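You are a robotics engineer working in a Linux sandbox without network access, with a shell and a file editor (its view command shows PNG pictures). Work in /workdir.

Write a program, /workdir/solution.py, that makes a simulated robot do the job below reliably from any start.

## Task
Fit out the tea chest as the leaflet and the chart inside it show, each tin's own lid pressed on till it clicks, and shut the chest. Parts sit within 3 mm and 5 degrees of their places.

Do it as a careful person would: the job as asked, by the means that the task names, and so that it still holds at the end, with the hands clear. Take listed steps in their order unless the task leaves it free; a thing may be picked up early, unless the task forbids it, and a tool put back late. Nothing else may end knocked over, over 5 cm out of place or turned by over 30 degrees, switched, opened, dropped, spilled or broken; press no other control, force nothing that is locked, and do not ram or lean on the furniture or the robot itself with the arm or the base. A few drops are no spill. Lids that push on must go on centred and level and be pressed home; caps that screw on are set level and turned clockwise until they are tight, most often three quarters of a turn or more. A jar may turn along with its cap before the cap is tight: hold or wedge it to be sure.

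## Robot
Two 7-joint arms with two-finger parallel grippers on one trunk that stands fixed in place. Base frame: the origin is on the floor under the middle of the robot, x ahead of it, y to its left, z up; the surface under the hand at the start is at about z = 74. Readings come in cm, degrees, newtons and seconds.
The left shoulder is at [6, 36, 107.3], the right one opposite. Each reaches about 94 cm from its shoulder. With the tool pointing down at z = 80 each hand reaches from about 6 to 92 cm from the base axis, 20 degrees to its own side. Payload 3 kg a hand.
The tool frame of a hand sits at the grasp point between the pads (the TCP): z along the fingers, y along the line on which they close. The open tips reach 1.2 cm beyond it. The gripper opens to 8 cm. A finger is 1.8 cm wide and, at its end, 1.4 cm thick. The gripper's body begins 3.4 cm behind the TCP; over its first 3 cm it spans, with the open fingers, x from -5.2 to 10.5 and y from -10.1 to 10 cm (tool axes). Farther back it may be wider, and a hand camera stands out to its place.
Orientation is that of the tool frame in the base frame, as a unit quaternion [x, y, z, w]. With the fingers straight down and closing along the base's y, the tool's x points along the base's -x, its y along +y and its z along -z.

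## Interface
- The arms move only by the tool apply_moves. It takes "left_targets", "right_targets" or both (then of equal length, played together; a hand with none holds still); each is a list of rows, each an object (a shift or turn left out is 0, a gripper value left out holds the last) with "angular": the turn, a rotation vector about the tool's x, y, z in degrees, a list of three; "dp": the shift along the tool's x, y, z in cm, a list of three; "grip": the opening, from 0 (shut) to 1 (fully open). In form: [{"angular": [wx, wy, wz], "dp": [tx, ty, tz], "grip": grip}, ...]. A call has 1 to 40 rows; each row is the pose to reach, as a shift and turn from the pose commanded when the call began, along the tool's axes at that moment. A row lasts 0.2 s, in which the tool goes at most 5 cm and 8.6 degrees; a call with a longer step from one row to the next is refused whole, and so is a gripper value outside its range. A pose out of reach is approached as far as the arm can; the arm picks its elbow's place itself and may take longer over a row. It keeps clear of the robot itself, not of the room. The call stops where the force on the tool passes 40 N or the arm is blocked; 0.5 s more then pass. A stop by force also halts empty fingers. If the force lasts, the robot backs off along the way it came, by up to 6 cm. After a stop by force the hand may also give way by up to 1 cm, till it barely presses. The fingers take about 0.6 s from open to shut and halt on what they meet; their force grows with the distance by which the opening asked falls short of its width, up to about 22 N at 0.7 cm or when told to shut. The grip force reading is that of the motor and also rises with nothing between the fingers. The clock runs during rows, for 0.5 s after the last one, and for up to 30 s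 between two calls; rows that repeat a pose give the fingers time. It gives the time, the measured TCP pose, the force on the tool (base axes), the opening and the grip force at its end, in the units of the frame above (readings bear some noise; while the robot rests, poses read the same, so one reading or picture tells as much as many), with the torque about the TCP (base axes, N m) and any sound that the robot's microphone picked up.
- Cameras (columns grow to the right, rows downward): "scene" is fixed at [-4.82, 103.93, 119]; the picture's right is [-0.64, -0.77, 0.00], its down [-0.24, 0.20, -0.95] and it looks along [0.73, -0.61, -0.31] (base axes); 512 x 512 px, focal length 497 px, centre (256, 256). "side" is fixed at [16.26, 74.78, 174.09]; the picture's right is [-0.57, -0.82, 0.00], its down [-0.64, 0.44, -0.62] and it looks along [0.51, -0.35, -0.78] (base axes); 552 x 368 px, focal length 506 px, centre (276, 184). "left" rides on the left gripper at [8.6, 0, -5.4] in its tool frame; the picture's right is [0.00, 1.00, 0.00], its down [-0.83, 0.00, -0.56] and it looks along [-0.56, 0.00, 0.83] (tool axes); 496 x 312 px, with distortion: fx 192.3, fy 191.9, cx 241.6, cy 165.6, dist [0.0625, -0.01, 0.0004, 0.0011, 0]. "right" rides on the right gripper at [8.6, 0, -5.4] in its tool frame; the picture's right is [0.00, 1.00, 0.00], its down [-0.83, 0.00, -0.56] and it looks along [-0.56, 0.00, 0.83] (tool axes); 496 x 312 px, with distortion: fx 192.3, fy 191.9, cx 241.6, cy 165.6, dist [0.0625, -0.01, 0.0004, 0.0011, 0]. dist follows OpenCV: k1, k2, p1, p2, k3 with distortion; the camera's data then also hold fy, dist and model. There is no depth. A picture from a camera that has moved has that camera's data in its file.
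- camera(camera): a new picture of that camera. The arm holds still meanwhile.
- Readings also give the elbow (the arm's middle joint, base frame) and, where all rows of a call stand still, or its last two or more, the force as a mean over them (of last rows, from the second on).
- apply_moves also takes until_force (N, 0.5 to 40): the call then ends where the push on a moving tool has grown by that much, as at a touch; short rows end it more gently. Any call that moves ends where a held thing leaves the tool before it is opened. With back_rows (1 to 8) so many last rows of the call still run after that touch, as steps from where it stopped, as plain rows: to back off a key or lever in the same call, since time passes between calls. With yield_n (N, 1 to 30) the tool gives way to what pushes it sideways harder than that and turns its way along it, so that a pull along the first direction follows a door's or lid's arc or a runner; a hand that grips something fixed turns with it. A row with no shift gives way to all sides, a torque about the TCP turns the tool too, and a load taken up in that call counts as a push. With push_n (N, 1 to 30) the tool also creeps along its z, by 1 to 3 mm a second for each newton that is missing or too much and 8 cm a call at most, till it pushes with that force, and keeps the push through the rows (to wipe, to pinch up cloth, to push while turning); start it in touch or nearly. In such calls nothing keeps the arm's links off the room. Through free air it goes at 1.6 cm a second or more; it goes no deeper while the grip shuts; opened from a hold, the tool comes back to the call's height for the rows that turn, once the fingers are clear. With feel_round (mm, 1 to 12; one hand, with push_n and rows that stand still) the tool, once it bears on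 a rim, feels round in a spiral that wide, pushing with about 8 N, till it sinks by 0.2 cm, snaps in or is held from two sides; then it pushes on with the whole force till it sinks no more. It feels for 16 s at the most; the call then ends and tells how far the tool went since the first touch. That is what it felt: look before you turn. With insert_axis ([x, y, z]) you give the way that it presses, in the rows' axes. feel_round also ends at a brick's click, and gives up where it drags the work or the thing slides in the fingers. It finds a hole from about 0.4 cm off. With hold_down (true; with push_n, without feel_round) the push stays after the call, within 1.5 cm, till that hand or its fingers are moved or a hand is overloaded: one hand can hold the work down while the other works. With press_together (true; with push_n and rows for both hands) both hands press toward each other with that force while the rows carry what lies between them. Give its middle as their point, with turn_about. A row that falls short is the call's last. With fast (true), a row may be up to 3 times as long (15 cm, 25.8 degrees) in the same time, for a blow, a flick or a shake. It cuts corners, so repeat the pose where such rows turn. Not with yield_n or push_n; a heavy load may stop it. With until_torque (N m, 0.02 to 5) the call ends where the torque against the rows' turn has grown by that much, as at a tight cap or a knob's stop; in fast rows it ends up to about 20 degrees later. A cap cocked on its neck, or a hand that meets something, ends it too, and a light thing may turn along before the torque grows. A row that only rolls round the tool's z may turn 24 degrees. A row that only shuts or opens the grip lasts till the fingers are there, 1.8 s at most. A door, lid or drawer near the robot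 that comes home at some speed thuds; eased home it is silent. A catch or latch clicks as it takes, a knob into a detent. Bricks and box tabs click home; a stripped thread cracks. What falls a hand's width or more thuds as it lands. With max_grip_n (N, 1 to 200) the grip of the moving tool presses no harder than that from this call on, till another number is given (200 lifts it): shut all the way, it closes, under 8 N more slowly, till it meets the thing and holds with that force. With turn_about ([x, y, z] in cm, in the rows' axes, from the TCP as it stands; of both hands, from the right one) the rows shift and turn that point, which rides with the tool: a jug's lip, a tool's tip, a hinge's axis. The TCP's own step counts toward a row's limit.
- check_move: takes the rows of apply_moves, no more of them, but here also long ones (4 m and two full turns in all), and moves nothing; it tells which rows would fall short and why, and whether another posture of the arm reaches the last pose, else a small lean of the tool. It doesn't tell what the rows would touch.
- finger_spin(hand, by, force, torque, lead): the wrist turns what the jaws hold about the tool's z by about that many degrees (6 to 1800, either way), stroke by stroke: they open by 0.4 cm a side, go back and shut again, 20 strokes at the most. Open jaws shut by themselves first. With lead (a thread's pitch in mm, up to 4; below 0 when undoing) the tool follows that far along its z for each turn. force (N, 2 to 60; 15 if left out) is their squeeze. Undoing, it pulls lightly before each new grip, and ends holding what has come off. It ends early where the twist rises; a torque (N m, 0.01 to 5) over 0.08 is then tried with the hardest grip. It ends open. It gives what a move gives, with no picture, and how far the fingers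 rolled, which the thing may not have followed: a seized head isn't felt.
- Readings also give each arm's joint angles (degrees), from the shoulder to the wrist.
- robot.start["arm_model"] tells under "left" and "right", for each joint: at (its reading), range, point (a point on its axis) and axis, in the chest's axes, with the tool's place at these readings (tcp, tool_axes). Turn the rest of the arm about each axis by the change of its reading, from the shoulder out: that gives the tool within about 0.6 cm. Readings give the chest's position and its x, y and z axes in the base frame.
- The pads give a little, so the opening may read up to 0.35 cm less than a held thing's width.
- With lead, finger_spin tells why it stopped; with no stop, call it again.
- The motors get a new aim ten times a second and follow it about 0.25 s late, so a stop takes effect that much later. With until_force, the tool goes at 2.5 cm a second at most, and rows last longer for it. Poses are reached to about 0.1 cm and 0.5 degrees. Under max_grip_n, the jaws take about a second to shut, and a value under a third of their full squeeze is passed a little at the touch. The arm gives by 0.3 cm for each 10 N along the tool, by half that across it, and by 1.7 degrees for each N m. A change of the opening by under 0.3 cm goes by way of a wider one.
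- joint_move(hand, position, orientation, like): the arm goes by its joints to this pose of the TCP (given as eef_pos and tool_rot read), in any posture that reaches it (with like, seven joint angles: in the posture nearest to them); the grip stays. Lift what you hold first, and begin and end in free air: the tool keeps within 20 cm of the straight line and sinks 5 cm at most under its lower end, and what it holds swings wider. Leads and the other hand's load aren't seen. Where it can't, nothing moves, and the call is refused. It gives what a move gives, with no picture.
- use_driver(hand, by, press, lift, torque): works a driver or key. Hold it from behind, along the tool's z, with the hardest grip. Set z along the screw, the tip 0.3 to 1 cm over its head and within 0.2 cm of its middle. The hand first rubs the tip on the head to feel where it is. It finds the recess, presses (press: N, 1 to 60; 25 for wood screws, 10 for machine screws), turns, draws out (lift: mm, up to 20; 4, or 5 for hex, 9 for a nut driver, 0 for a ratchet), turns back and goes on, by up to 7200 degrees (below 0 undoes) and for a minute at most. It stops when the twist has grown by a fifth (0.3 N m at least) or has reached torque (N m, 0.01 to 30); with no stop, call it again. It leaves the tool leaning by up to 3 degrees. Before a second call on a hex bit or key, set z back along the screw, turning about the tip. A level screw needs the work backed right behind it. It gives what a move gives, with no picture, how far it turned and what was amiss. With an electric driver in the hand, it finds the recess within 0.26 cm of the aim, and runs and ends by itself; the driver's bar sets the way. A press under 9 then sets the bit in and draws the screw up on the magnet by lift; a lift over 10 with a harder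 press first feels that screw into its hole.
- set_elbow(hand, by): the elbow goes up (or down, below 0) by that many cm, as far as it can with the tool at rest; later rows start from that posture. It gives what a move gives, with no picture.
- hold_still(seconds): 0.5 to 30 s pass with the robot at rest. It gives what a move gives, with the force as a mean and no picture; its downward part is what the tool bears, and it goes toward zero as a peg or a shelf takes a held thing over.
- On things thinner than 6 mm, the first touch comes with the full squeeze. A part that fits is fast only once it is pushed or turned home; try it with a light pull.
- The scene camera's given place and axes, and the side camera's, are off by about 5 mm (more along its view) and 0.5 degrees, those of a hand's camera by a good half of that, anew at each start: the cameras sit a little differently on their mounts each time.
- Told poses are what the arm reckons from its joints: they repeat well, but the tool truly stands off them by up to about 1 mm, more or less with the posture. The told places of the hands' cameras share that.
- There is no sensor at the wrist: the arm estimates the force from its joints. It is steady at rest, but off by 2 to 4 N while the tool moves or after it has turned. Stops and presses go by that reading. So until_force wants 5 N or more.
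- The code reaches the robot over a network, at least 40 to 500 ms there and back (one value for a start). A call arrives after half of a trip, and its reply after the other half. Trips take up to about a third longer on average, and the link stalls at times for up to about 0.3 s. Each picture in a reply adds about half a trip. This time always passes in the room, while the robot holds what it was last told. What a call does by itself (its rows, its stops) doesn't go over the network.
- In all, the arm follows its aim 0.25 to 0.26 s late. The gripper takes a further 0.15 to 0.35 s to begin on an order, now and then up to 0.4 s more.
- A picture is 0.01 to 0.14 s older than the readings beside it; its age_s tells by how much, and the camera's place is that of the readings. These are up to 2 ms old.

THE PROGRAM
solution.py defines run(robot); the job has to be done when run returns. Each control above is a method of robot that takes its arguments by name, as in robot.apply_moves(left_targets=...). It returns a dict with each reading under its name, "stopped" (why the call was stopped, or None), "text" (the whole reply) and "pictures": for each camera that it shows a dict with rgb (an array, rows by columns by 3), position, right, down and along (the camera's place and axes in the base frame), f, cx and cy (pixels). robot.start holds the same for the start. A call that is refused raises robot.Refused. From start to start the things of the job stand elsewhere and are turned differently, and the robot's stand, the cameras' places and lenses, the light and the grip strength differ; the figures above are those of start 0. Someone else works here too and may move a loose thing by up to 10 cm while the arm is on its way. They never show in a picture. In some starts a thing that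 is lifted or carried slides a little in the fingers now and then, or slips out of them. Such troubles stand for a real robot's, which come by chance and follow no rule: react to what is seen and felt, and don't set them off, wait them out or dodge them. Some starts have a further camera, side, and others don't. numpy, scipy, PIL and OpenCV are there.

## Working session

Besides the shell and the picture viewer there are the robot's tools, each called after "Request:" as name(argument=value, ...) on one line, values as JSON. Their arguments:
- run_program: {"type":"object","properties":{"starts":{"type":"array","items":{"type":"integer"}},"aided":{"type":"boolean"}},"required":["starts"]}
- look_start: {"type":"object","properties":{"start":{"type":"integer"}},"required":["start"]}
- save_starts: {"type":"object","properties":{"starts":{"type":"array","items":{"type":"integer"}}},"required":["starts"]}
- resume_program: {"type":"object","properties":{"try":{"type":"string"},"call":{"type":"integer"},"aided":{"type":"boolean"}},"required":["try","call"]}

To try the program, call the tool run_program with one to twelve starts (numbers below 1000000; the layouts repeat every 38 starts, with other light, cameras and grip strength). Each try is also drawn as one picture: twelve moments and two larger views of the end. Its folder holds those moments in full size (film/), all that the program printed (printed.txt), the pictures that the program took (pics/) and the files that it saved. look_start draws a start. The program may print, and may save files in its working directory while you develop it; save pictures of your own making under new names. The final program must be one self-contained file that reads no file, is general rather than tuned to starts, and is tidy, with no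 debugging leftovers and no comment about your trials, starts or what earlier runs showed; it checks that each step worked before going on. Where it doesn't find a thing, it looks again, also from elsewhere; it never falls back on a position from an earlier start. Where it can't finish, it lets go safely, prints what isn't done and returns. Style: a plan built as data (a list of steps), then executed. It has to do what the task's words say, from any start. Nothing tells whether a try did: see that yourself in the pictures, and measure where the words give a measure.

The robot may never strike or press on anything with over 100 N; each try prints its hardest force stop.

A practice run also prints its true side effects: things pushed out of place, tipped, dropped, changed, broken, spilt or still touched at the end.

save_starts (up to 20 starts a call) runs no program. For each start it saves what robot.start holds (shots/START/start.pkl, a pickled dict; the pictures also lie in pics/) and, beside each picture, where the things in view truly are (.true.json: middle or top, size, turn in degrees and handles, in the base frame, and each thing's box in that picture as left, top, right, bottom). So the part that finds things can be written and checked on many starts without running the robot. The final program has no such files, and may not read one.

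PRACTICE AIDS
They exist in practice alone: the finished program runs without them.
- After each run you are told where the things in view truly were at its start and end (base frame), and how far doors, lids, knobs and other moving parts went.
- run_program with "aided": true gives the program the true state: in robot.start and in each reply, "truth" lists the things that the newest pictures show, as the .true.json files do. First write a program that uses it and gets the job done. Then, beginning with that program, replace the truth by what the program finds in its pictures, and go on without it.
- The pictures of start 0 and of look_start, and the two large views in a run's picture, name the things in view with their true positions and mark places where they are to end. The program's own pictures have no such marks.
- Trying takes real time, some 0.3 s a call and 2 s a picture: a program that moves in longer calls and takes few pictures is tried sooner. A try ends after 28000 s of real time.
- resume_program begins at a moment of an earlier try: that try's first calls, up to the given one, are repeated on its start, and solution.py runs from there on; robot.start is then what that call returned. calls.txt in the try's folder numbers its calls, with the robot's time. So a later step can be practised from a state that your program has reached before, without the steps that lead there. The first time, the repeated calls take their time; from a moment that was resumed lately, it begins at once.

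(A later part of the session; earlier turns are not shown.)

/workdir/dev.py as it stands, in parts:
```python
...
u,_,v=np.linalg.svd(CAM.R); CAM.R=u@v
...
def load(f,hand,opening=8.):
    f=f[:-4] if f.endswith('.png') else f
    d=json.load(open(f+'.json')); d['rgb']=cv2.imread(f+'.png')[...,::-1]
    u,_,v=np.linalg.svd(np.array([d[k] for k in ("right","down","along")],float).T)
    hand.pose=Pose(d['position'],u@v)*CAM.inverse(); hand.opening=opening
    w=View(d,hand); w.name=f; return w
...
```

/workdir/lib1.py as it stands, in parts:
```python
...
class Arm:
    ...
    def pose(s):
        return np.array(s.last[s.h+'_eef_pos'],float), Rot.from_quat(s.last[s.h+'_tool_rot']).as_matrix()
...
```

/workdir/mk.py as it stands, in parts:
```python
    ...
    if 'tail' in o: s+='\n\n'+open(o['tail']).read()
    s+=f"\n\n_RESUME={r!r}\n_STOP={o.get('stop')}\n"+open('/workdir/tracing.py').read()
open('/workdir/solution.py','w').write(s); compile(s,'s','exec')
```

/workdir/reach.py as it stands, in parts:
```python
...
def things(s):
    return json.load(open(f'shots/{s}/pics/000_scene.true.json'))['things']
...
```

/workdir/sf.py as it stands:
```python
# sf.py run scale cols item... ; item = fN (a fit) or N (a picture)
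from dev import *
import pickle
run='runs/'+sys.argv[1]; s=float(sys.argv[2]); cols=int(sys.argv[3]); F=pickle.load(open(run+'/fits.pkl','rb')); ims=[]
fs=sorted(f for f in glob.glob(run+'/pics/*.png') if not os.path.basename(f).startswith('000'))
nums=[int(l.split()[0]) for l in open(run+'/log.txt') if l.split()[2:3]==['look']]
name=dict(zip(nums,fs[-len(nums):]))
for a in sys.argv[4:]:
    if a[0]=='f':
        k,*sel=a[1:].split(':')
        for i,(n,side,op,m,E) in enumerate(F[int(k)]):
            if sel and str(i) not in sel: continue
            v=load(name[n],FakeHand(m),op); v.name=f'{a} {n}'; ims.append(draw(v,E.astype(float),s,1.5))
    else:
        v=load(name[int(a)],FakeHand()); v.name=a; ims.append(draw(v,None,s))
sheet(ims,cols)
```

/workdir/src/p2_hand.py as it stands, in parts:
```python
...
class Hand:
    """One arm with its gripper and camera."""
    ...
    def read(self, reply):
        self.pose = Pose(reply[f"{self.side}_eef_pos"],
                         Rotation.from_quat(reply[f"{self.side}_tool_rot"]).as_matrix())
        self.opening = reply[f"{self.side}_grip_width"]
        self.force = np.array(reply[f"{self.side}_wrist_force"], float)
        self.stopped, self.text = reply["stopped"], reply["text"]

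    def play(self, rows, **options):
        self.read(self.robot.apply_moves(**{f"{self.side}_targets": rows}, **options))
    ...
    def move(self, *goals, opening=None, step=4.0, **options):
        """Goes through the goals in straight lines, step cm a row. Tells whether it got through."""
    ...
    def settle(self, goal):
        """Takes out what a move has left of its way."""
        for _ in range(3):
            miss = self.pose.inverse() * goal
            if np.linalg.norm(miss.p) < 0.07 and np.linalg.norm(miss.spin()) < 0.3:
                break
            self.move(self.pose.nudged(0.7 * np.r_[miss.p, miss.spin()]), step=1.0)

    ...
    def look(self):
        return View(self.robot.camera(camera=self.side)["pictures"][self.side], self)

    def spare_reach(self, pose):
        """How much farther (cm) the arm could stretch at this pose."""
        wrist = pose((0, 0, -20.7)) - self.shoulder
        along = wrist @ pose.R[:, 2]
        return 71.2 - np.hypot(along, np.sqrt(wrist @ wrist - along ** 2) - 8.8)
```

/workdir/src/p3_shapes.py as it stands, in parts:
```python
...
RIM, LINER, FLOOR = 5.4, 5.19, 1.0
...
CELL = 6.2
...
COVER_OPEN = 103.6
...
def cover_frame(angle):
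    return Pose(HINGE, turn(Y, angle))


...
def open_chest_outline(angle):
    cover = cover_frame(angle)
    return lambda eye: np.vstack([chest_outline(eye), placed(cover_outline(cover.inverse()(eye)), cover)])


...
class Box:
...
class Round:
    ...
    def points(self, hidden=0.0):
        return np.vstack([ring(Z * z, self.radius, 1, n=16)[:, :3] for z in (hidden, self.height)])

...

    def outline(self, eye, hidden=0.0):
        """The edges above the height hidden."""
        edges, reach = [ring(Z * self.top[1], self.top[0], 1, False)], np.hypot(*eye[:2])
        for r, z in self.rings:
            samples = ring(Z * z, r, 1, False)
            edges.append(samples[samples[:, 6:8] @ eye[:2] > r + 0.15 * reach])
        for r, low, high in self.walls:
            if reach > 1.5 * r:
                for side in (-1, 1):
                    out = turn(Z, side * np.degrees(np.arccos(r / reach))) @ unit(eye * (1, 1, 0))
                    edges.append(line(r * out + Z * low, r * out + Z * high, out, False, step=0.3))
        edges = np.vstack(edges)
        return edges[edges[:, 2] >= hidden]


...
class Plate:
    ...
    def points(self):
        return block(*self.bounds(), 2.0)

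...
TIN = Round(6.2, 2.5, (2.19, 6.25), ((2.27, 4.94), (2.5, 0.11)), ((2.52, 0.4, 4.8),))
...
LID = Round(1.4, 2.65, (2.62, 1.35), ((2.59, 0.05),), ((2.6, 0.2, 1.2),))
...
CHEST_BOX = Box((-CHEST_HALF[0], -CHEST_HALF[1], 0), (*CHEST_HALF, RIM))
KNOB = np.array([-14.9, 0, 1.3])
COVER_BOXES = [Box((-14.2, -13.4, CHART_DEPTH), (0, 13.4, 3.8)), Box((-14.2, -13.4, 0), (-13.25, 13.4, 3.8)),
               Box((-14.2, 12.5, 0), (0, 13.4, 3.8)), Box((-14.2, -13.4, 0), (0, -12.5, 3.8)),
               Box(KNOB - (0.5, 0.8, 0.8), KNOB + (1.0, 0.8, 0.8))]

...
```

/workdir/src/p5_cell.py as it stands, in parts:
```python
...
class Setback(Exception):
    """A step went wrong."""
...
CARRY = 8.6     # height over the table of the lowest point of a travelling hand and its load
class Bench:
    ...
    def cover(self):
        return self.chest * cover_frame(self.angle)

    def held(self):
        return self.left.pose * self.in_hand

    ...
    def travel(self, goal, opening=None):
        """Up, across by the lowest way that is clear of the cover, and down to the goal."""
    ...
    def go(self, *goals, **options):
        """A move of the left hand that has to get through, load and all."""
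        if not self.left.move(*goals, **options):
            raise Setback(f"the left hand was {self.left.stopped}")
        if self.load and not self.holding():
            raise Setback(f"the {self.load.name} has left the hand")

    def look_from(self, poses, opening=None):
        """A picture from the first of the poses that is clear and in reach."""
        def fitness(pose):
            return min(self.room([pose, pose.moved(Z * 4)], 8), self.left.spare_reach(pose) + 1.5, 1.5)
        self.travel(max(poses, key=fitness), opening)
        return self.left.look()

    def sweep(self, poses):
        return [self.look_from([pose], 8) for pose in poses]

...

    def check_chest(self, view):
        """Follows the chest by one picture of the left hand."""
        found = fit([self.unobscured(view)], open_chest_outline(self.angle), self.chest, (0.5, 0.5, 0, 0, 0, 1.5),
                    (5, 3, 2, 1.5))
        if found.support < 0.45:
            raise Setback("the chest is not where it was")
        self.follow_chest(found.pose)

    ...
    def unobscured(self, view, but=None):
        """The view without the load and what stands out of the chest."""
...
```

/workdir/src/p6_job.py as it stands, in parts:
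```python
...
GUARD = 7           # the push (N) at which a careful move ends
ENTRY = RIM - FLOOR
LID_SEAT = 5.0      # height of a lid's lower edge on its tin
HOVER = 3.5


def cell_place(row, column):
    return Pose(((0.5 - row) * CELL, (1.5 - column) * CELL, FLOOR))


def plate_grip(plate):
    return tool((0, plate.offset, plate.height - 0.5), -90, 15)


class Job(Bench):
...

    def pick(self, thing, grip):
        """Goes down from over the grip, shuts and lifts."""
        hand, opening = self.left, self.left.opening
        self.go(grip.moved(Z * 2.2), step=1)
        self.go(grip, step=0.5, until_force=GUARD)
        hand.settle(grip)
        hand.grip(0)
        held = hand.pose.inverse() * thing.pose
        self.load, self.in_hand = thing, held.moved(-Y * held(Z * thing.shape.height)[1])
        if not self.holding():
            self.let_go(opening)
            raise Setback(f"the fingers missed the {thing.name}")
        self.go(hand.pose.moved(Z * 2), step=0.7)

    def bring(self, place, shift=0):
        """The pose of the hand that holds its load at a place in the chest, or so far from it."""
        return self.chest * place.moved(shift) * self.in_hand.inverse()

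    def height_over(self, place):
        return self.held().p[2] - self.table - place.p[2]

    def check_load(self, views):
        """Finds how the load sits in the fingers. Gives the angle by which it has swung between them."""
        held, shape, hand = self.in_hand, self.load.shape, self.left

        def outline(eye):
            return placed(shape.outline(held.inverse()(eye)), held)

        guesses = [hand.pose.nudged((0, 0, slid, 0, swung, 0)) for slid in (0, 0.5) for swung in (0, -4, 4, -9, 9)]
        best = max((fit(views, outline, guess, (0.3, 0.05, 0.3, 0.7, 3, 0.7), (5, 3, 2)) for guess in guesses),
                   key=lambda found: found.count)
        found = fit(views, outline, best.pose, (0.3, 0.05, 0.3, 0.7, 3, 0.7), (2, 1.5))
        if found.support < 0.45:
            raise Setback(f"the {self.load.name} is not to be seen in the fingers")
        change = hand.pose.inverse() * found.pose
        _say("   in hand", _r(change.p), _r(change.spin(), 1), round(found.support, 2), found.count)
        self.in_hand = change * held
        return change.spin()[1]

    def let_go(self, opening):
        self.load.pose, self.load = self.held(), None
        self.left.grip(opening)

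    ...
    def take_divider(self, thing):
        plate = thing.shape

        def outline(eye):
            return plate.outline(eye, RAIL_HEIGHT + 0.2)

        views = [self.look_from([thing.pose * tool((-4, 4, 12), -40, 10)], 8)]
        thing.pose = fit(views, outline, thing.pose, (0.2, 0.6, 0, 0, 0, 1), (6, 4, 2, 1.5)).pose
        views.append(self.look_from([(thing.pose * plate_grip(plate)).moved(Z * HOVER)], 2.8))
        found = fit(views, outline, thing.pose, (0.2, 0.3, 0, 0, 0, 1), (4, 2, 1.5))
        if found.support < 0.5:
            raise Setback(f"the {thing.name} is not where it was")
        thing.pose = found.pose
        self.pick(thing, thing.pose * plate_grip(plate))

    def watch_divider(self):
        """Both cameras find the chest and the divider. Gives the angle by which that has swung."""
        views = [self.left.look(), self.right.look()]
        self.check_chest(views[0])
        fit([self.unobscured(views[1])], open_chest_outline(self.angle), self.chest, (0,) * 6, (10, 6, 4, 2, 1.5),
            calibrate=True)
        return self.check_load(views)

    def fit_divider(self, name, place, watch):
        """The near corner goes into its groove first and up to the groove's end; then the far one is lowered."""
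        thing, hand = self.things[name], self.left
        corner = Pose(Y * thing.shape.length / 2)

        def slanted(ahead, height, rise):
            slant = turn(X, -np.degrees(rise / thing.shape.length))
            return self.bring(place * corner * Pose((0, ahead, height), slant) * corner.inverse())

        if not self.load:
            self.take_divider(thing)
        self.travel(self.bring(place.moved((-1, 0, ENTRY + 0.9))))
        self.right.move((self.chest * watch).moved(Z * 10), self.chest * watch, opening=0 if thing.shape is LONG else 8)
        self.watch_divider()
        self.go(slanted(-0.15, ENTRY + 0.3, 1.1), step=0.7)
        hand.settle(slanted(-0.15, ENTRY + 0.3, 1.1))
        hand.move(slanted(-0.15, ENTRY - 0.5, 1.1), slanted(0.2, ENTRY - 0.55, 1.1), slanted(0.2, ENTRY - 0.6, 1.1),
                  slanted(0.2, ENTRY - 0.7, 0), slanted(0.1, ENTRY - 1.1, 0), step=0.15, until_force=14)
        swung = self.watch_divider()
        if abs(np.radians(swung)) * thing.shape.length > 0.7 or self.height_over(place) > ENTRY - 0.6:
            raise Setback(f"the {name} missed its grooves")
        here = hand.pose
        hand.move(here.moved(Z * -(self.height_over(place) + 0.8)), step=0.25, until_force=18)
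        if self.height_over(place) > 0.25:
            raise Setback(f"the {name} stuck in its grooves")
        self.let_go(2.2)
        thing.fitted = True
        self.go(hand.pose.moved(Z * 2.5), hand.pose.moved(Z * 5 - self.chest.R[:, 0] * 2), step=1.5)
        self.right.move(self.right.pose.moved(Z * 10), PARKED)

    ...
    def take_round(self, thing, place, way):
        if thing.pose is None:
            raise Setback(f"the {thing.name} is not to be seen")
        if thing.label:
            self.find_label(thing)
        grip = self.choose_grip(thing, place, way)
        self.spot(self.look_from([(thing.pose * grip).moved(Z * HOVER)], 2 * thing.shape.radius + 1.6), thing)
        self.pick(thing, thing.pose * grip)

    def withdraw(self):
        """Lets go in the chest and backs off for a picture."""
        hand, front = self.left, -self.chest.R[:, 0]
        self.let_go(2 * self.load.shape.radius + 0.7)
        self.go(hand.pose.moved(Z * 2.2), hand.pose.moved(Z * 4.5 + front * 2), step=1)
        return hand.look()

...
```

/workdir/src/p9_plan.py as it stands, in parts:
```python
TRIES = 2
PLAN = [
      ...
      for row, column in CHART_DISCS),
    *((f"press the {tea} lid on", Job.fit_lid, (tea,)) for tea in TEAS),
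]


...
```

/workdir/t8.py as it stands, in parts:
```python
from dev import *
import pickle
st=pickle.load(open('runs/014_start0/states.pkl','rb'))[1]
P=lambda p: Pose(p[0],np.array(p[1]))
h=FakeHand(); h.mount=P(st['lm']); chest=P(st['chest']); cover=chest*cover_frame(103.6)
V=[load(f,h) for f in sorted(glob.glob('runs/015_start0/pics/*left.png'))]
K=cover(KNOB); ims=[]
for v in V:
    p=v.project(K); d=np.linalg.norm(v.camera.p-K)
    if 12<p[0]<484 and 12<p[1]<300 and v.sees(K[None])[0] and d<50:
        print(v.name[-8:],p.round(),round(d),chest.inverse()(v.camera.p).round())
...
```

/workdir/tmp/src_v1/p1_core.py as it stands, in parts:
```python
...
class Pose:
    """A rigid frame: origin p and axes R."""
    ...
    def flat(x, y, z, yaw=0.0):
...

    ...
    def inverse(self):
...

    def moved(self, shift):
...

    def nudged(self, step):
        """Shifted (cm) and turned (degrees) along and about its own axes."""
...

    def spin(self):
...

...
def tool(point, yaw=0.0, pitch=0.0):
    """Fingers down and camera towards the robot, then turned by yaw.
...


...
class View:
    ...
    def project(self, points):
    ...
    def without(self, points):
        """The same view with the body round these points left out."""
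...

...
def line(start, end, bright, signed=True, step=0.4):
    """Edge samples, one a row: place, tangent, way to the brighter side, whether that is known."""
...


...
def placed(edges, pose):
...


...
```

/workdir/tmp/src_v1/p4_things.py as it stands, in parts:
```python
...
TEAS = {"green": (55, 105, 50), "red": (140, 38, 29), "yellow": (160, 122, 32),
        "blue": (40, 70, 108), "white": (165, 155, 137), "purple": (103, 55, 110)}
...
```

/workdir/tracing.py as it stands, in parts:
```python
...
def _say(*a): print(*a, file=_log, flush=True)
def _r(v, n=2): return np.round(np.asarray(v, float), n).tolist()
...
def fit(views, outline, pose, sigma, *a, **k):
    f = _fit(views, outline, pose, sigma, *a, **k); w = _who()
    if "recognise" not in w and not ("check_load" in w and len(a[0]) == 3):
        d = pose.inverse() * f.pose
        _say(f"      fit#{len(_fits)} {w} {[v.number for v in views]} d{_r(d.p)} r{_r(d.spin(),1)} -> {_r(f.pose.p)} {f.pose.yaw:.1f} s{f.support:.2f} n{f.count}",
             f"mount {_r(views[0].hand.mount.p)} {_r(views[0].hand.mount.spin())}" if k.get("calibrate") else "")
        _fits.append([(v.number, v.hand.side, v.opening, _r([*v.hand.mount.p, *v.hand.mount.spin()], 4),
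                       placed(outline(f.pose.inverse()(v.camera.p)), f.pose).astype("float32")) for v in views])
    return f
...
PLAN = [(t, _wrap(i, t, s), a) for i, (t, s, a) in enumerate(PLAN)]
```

```bash
cd /workdir; sed -i "s#glob.glob('runs/014_start0/pics/\*left.png'))\[1:\]#glob.glob('runs/015_start0/pics/*left.png'))#; s/(50,50)/(80,80)/; s/q-p+25/q-p+39.5/; s/fx=8,fy=8/fx=7,fy=7/; s/)\*8-.5/)*7+3/; s/sheet(ims\[:12\],4)/sheet(ims[:12],3)/" t8.py; python t8.py
```

```text
085_left [244. 209.] 17 [-5. -0. 25.]
087_left [245. 202.] 16 [-2. -0. 28.]
089_left [244. 229.] 19 [-7. -0. 17.]
092_left [268. 201.] 18 [-2. 10. 26.]
094_left [222. 195.] 18 [ -1. -11.  25.]
097_left [267. 196.] 17 [ 6. 12. 30.]
```

View /workdir/tmp/a.png

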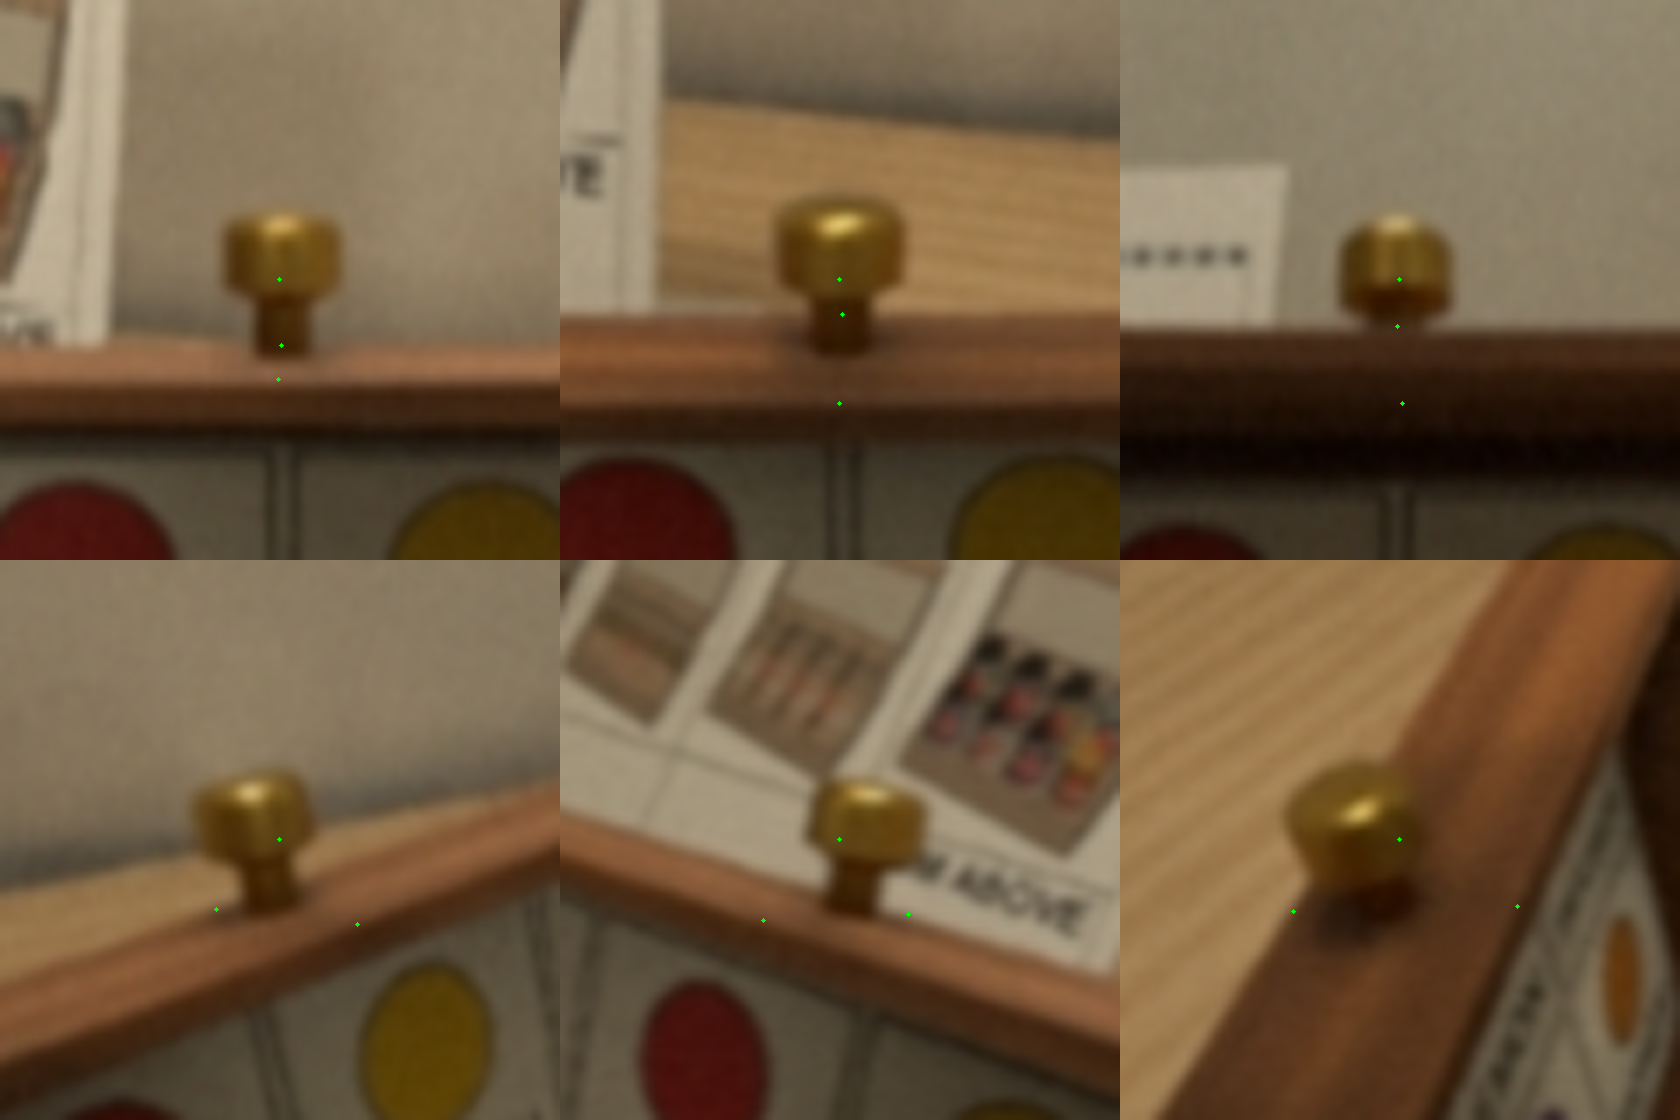

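```bash
cd /workdir; cat >> t8.py <<'E'
from scipy.optimize import least_squares
V=V[1:]
obs=np.array([(282,255),(840-560,246),(1395-1120,266),(254,817-560),(866-560,821-560),(1354-1120,826-560)],float)
pix=[v.project(K)-(o-279.5)/7 for v,o in zip(V,obs)]
r=least_squares(lambda x:np.concatenate([v.project(cover(x))-p for v,p in zip(V,pix)]),KNOB); print(r.x,r.fun.round(1), 117/7/192*15.8)
E
python t8.py | tail -1
```

```text
[-15.19080738   0.06162087   0.91770949] [ 1.2 -1.3  0.8  0.1 -1.9  1.  -1.1  0.2  1.  -0. ] 1.3754464285714287
```

```bash
cd /workdir; sed -i '/^V=V\[1:\]/d' t8.py; python t8.py | tail -1; python - <<'E'
import pickle,glob,json,numpy as np
exec(open('/workdir/dev.py').read())
class H: pass
out=[]
for n in range(38):
    t=json.load(open(f'/workdir/shots/{n}/pics/000_scene.true.json'))['things']; c=[x for x in t if x['name']=='tea chest'][0]
    s=pickle.load(open(f'/workdir/shots/{n}/start.pkl','rb'))
    h=H(); h.shoulder=np.add(s['chest position'],(6,36,0)); ch=Pose.flat(*c['centre'][:2],74,c['yaw']+90)
    k=(ch*cover_frame(103.6))((-15.1,0,1.65))
    out.append([round(float(Hand.spare_reach(h,tool(k,c['yaw']+90,p))),1) for p in (10,20,30,40)])
print(np.min(out,0),np.median(out,0))
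E
```

```text
[-1.51805342e+01  1.39720685e-02  1.77120375e+00] [ 0.4  0.2  0.2  0.1 -0.6 -0.9  0.2 -0.1  0.2  0.3 -0.4  0.5] 1.3754464285714287
[0.4 3.6 6.1 8.1] [ 4.6  7.8 10.5 12.5]
```

```bash
cd /workdir; python sf.py 014_start0 2 2 f156 f158 f150 f152 f51 f52 f131 f133
```

```text
(no output)
```

View /workdir/tmp/a.png

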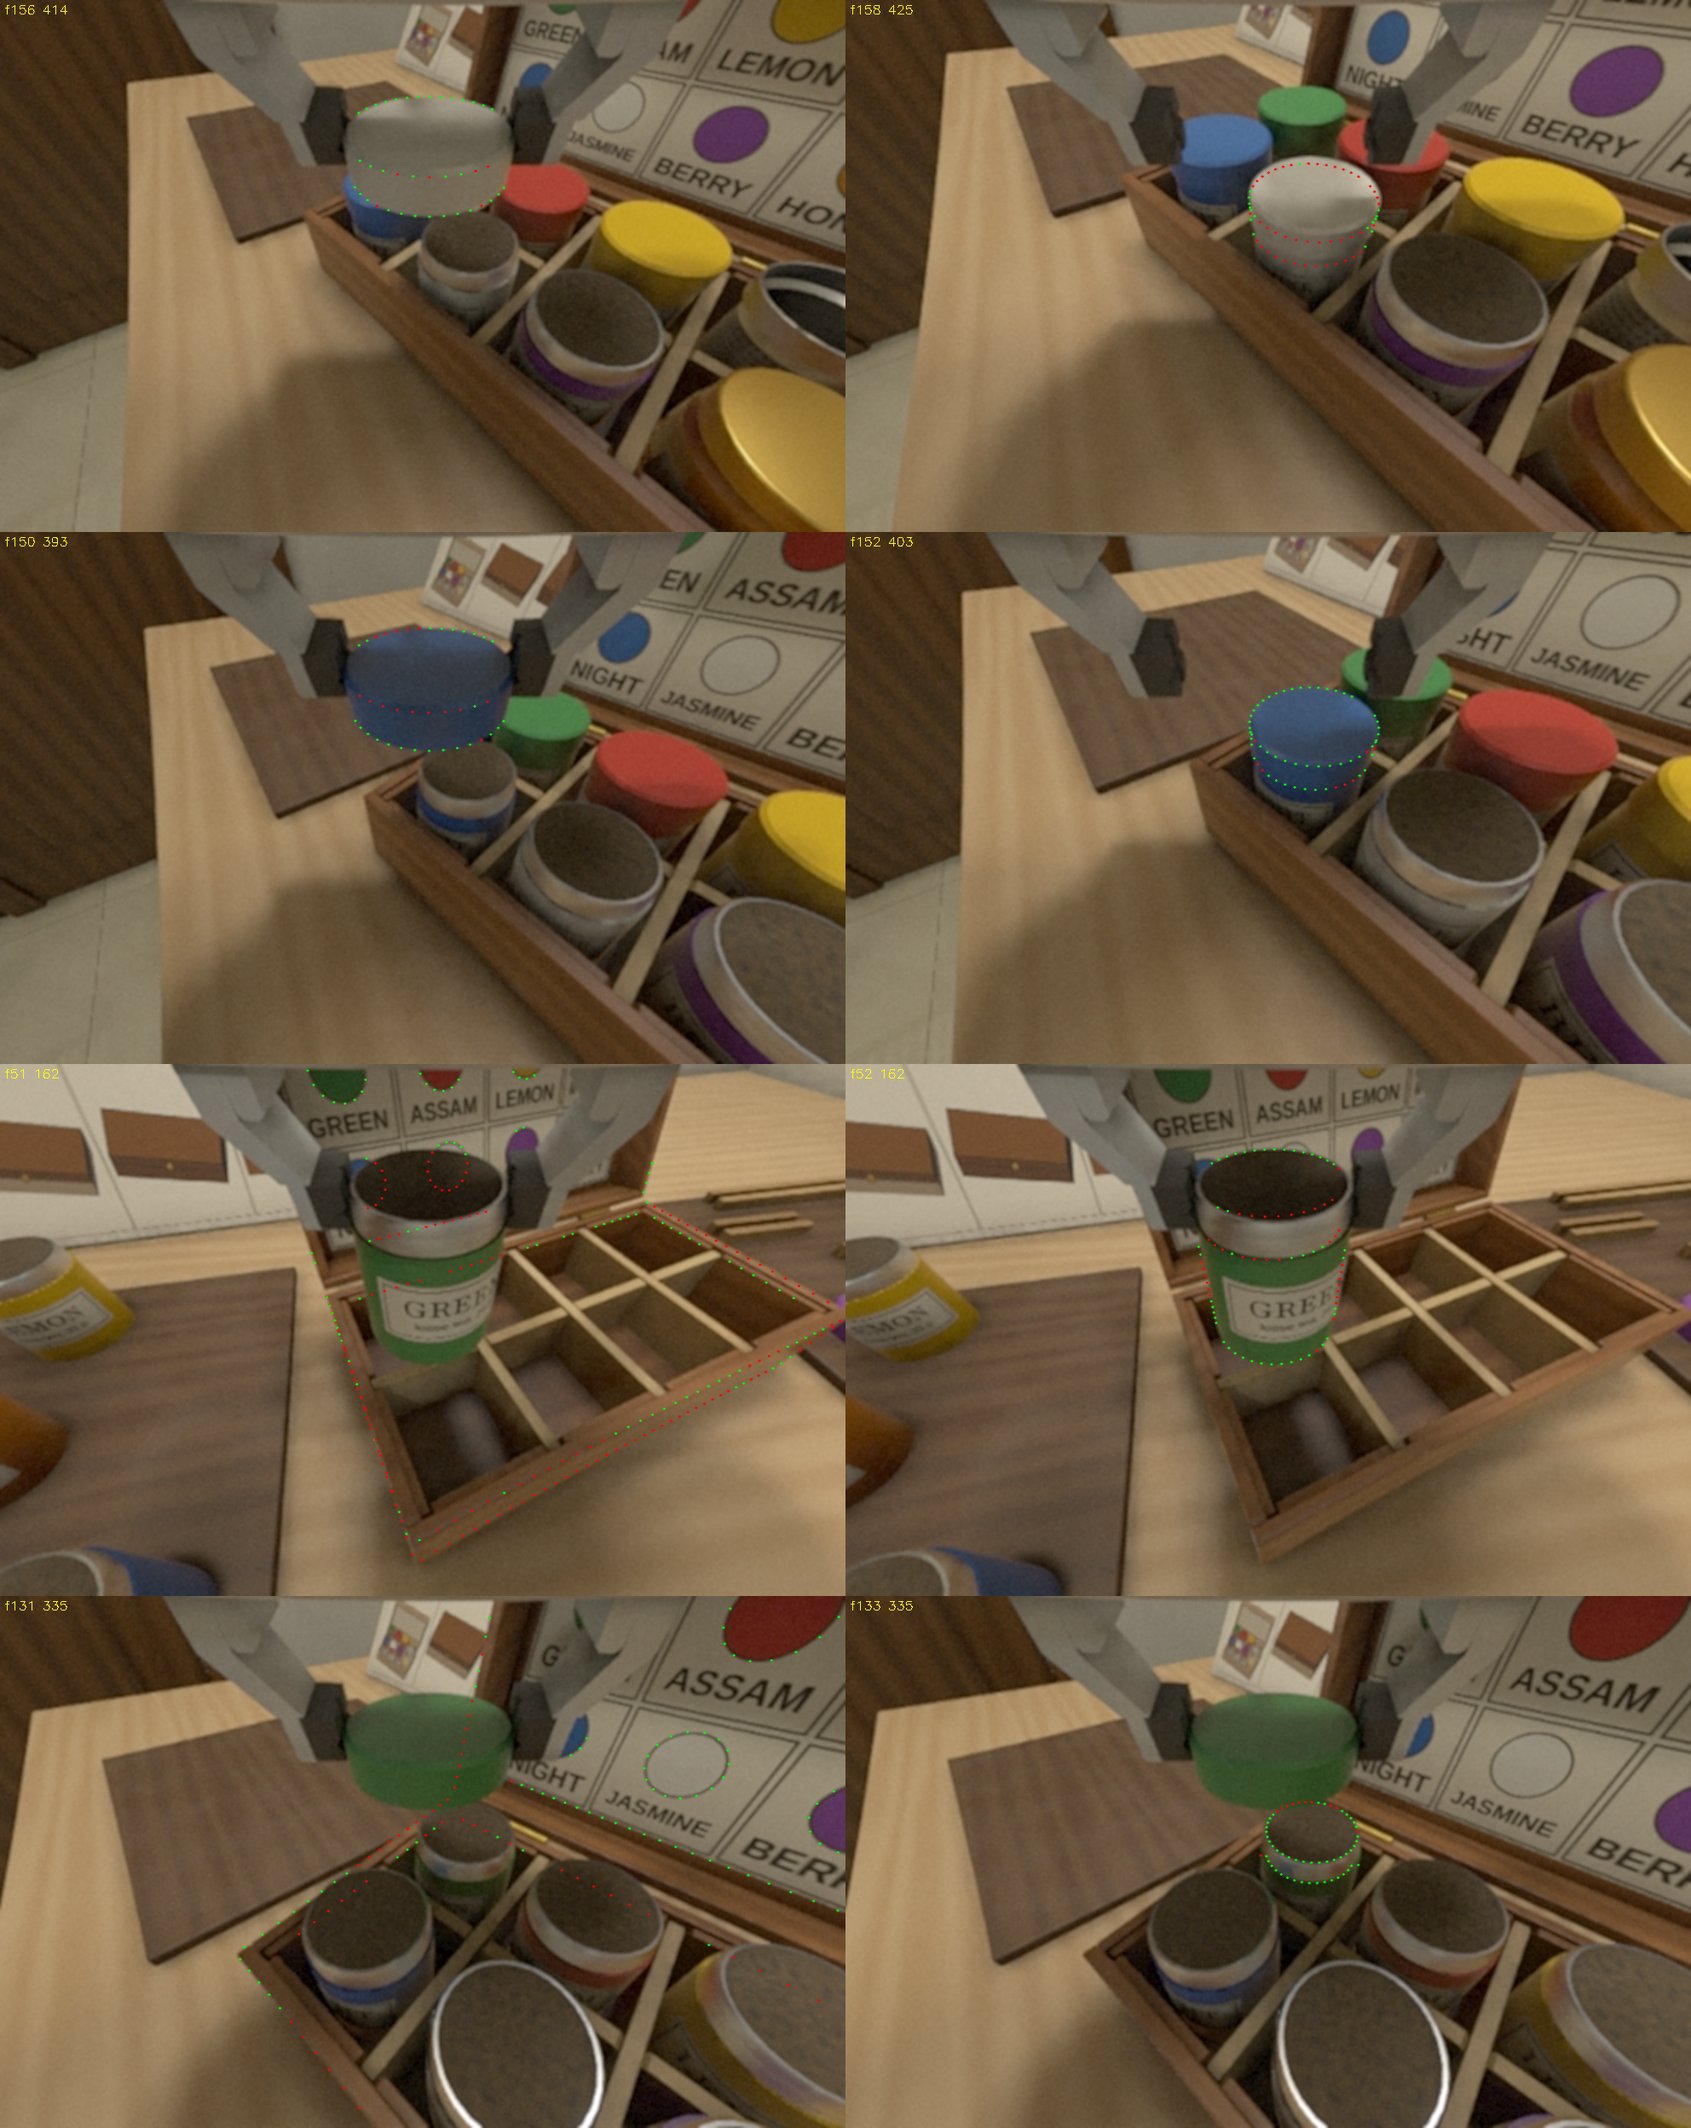

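```bash
cd /workdir; python - <<'E'
def sub(f,a,b):
    s=open(f).read(); assert s.count(a)==1,(f,a,s.count(a)); open(f,'w').write(s.replace(a,b))
f='src/p3_shapes.py'
sub(f,'KNOB = np.array([-14.9, 0, 1.3])','KNOB, KNOB_WIDTH = np.array([-15.15, 0, 1.7]), 1.4')
sub(f,'Box(KNOB - (0.5, 0.8, 0.8), KNOB + (1.0, 0.8, 0.8))','Box(KNOB - (0.5, 0.7, 0.7), KNOB + (1.0, 0.7, 0.7))')
sub(f,'''    def outline(self, eye, hidden=0.0):
        """The edges above the height hidden."""
        edges = []
''','''    def top_edges(self):
        """What shows of it between the cells."""
        return np.vstack([line((x, y - 1.8, self.height), (x, y + 1.8, self.height), -x * X, step=0.6)
                          for x in (-self.radius, self.radius)
                          for y in np.arange(CELL / 2 - self.length // CELL * CELL / 2, self.length / 2, CELL)])

    def outline(self, eye, hidden=0.0):
        """The edges above the height hidden."""
        edges = []
''')
f='src/p2_hand.py'
sub(f,'''        self.stopped, self.text = reply["stopped"], reply["text"]
''','''        self.stopped, self.text = reply["stopped"], reply["text"]
        self.heard = " ".join(row for row in reply["text"].splitlines() if row.startswith("heard"))
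''')
sub(f,'''        for _ in range(3):
            miss''','''        for _ in range(2):
            miss''')
sub(f,'< 0.07 and np.linalg.norm(miss.spin()) < 0.3','< 0.08 and np.linalg.norm(miss.spin()) < 0.4')
f='src/p5_cell.py'
sub(f,'''        found = fit([self.unobscured(view)], open_chest_outline(self.angle), self.chest, (0.5, 0.5, 0, 0, 0, 1.5),
                    (5, 3, 2, 1.5))
        if found.support < 0.45:''','''        found = fit([self.unobscured(view)], self.outline, self.chest, (0.5, 0.5, 0, 0, 0, 1.5), (5, 3, 2, 1.5))
        if found.support < 0.35:''')
sub(f,'''    def check_chest(self, view):''','''    def outline(self, eye):
        """The edges of the chest as it is now."""
        return np.vstack([open_chest_outline(self.angle)(eye),
                          *(placed(thing.shape.top_edges(), self.chest.inverse() * thing.pose)
                            for thing in self.things.values() if thing.fitted and isinstance(thing.shape, Plate))])

    def check_chest(self, view):''')
f='src/p6_job.py'
sub(f,'LID_SEAT = 5.0 ','LID_SEAT = 5.2 ')
sub(f,'''        hand.settle(grip)
        hand.grip(0)
''','''        hand.grip(0)
''')
sub(f,'''        self.in_hand = change * held
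''','''        trust = 1 if np.linalg.norm(change.p) > 0.4 or np.linalg.norm(change.spin()) > 2.5 else 0.5
        self.in_hand = Pose().nudged(trust * np.r_[change.p, change.spin()]) * held
''')
sub(f,'''        fit([self.unobscured(views[1])], open_chest_outline(self.angle), self.chest, (0,) * 6, (10, 6, 4, 2, 1.5),
            calibrate=True)''','''        fit([self.unobscured(views[1])], self.outline, self.chest, (0,) * 6, (10, 6, 4, 2, 1.5), calibrate=True)''')
sub(f,'''        self.let_go(2.2)
        thing.fitted = True
''','''        self.let_go(2.2)
        thing.pose, thing.fitted = self.chest * place, True
''')
s=open(f).read()
a=s.index('    def withdraw')
s=s[:a]+'''    def set_down(self, place):
        """Lowers the load, which is in its cell already, to the floor."""
        self.left.settle(self.bring(place, Z * 0.25))
        self.left.move(self.bring(place, Z * -0.4), step=0.15, until_force=5)

    def withdraw(self):
        """Lets go in the chest, backs off and looks where the thing stands."""
        hand, thing = self.left, self.load
        self.let_go(2 * thing.shape.radius + 0.7)
        thing.pose, thing.fitted = Pose.flat(*thing.pose.p, thing.pose.yaw), True
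        self.go(hand.pose.moved(Z * 2.2), hand.pose.moved(Z * 4.5 - self.chest.R[:, 0] * 2), step=1.2)
        view = hand.look()
        self.check_chest(view)
        thing.pose.p[2] = self.table + FLOOR + (LID_SEAT if thing.shape is LID else 0)
        hidden = 0 if thing.shape is LID else ENTRY
        found = fit([view], lambda eye: thing.shape.outline(eye, hidden), thing.pose, (0.3, 0.3, 0, 0, 0, 0),
                    (5, 3, 2, 1.5))
        if found.support < 0.4:
            thing.fitted = False
            raise Setback(f"the {thing.name} does not stand where it was put")
        thing.pose = found.pose

    def centre(self, thing, place):
        """Lets go of a thing in its cell, and shifts it till it stands in the middle."""
        hand, grip = self.left, self.in_hand.inverse()
        for _ in range(3):
            self.withdraw()
            off = (self.chest * place).inverse()(thing.pose.p)[:2]
            _say("   off", thing.name, _r(off))
            if np.linalg.norm(off) < CENTRED:
                return
            self.go((thing.pose * grip).moved(Z * 2.2), step=1.2)
            self.pick(thing, thing.pose * grip, 0.25)
            self.set_down(place)
        self.withdraw()

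    def fit_item(self, cell):
        thing, hand, place = self.chart[cell], self.left, cell_place(*cell)
        way = [(-3, 0, CARRY - FLOOR), Z * (ENTRY + 0.6), Z * 2, Z * 0]
        if not self.load:
            self.take_round(thing, place, way)
        self.travel(self.bring(place, way[0]))
        view = hand.look()
        self.check_chest(view)
        self.check_load([view])
        self.go(self.bring(place, way[1]), step=1.2)
        hand.move(self.bring(place, Z * 0.3), step=0.5, until_force=GUARD)
        if self.height_over(place) > 0.6:
            raise Setback(f"the {thing.name} missed its cell")
        self.set_down(place)
        self.centre(thing, place)

    def fit_lid(self, tea):
        tin, lid, hand = self.things[f"{tea} tin"], self.things[f"{tea} lid"], self.left
        home = cell_place(*next(cell for cell, thing in self.chart.items() if thing is tin)).moved(Z * LID_SEAT)
        way = [(-2.5, 0, 6), Z * 1.6, Z * 0]
        if not self.load:
            self.take_round(lid, home, way)
        self.travel(self.bring(home, way[0]))
        view = hand.look()
        self.check_chest(view)
        self.check_load([view])
        tin.pose = fit([view.without(self.held()(LID.points()))], lambda eye: TIN.outline(eye, ENTRY), tin.pose,
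                       (0.2, 0.2, 0, 0, 0, 0), (3, 2, 1.5)).pose
        off = self.chest.inverse()(tin.pose.p + Z * LID_SEAT) - home.p
        place = home.moved(off * (1 - 0.08 / max(np.linalg.norm(off), 0.08)))
        self.go(self.bring(place, way[1]), step=1.2)
        hand.settle(self.bring(place, way[1]))
        for force in (GUARD, 20):
            hand.move(self.bring(place, Z * -0.8), step=0.2, until_force=force)
            if "snap" in hand.heard or "click" in hand.heard:
                break
        else:
            raise Setback(f"the {tea} lid did not click")
        self.centre(lid, home)
        tin.pose = lid.pose.moved(Z * -LID_SEAT)

    # ---- the cover

    def find_cover(self):
        """Sees how far the cover stands open."""
        views = self.sweep([self.chest * tool((-12, y, 17), -3 * y, 22) for y in (8, -8)])
        fits = [fit(views, cover_outline, self.chest * cover_frame(angle), (0, 0, 0, 0, 3, 0))
                for angle in np.arange(0, 110, 4)]
        best = max(fits, key=lambda found: found.support)
        self.angle = (self.chest.inverse() * best.pose).spin()[1]
        _say("   cover", self.angle, best.support)

    def shut_chest(self):
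        hand = self.left

        def grip(angle):
            return self.chest * tool(cover_frame(angle)(KNOB - 0.35 * X), 0, np.interp(angle, (0, COVER_OPEN), (40, 20)))

        self.check_chest(self.look_from([self.chest * tool((-3, 0, 19), 0, 10)], 4))
        self.travel(grip(self.angle).moved(Z * 3))
        self.go(grip(self.angle), step=0.5, until_force=GUARD)
        hand.grip(0, max_grip_n=10)
        if abs(hand.opening - KNOB_WIDTH) < 0.5:
            if hand.move(*(grip(angle) for angle in np.arange(self.angle, 6, -3))):
                hand.move(*(grip(angle) for angle in np.arange(min(self.angle, 6), -1.5, -0.5)), until_force=5)
        hand.grip(4, max_grip_n=200)
        self.go(hand.pose.nudged((0, 0, -5, 0, 0, 0)), step=1.5)
        self.angle = 0
        self.find_cover()
        if self.angle > 1.5:
            raise Setback("the cover is not down")
'''
s=s.replace('''    def pick(self, thing, grip):''','''    def pick(self, thing, grip, lift=2.0):''').replace("self.go(hand.pose.moved(Z * 2), step=0.7)","self.go(hand.pose.moved(Z * lift), step=0.7)")
s=s.replace('''        self.go(grip.moved(Z * 2.2), step=1)
        self.go(grip, step=0.5, until_force=GUARD)''','''        self.go(grip, step=0.5, until_force=GUARD)''')
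s=s.replace('HOVER = 3.5','HOVER = 3.5\nCENTRED = 0.17')
s=s.replace("        self.pick(thing, thing.pose * grip)\n","        self.go((thing.pose * grip).moved(Z * 2.4), step=1.2)\n        self.pick(thing, thing.pose * grip)\n")
s=s.replace("        self.pick(thing, thing.pose * plate_grip(plate))\n","        self.go((thing.pose * plate_grip(plate)).moved(Z * 2.4), step=1.2)\n        self.pick(thing, thing.pose * plate_grip(plate))\n")
open(f,'w').write(s)
sub('src/p9_plan.py','''for tea in TEAS),
''','''for tea in TEAS),
    ("shut the chest", Job.shut_chest, ()),
''')
sub('src/p9_plan.py','TRIES = 2','TRIES = 3')
sub('tracing.py','if "recognise" not in w and','if "recognise" not in w and "find_cover" not in w and')
E
cat > tmp/tail1.py <<'E'
PLAN[3] = PLAN[-1]; del PLAN[4:]
E
python mk.py resume=010_start0:3 tail=tmp/tail1.py
```

```text
resume at call 63
```

Request:
resume_program(try="010_start0", call=63)

```text
start 0: the program ran to its end; ended at 205 s after 53 calls; force stops 0; side effects: none; picture: runs/016_start0/film.png
truly, at the start (base frame, cm): tea chest middle [74.0, 27.5, 76.7], turned -77.0 degrees; long divider middle [87.5, -3.9, 76.9], turned -92.0 degrees; short divider middle [82.8, 3.8, 76.9], turned -92.0 degrees; short divider middle [82.3, -11.2, 76.9], turned -92.0 degrees; short divider middle [77.5, -3.6, 76.9], turned -92.0 degrees; green tea tin middle [73.1, 49.5, 78.0], turned -102.0 degrees; red tea tin middle [63.6, 66.4, 78.0], turned -88.0 degrees; yellow tea tin middle [81.9, 58.3, 78.0], turned -74.0 degrees; blue tea tin middle [64.1, 49.2, 78.0], turned -102.0 degrees; white tea tin middle [72.6, 66.6, 78.0], turned -88.0 degrees; purple tea tin middle [63.9, 57.8, 78.0], turned -74.0 degrees; tea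 infuser middle [81.6, 66.9, 78.2], turned -178.0 degrees; small honey jar middle [72.9, 58.0, 78.1], turned -88.0 degrees; green tin lid middle [70.8, -3.3, 75.6], turned 178.0 degrees; red tin lid middle [61.9, -12.2, 75.6], turned 178.0 degrees; yellow tin lid middle [62.6, 6.2, 75.6], turned 178.0 degrees
truly, at the end (base frame, cm): tea chest middle [74.1, 27.4, 76.7], turned -77.0 degrees; long divider middle [74.1, 27.4, 77.0], turned -77.0 degrees; short divider middle [71.8, 4.2, 76.9], turned -93.0 degrees; short divider middle [71.2, -10.8, 76.9], turned -92.0 degrees; short divider middle [66.5, -3.1, 76.9], turned -92.0 degrees; green tea tin middle [73.1, 49.5, 78.0], turned -102.0 degrees; red tea tin middle [63.6, 66.4, 78.0], turned -88.0 degrees; yellow tea tin middle [81.9, 58.3, 78.0], turned -74.0 degrees; blue tea tin middle [64.1, 49.2, 78.0], turned -102.0 degrees; white tea tin middle [72.6, 66.6, 78.0], turned -88.0 degrees; purple tea tin middle [63.9, 57.8, 78.0], turned -74.0 degrees; tea infuser middle [81.6, 66.9, 78.2], turned -178.0 degrees; small honey jar middle [72.9, 58.0, 78.1], turned -88.0 degrees; green tin lid middle [59.8, -2.9, 75.6], turned 178.0 degrees; red tin lid middle [51.0, -12.2, 75.6], turned -180.0 degrees; yellow tin lid middle [51.6, 6.7, 75.6], turned 178.0 degrees
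Trying to shut the chest: the cover is not down.
Trying to shut the chest: the chest is not where it was.
Trying to shut the chest: the chest is not where it was.
Not done: shut the chest
```

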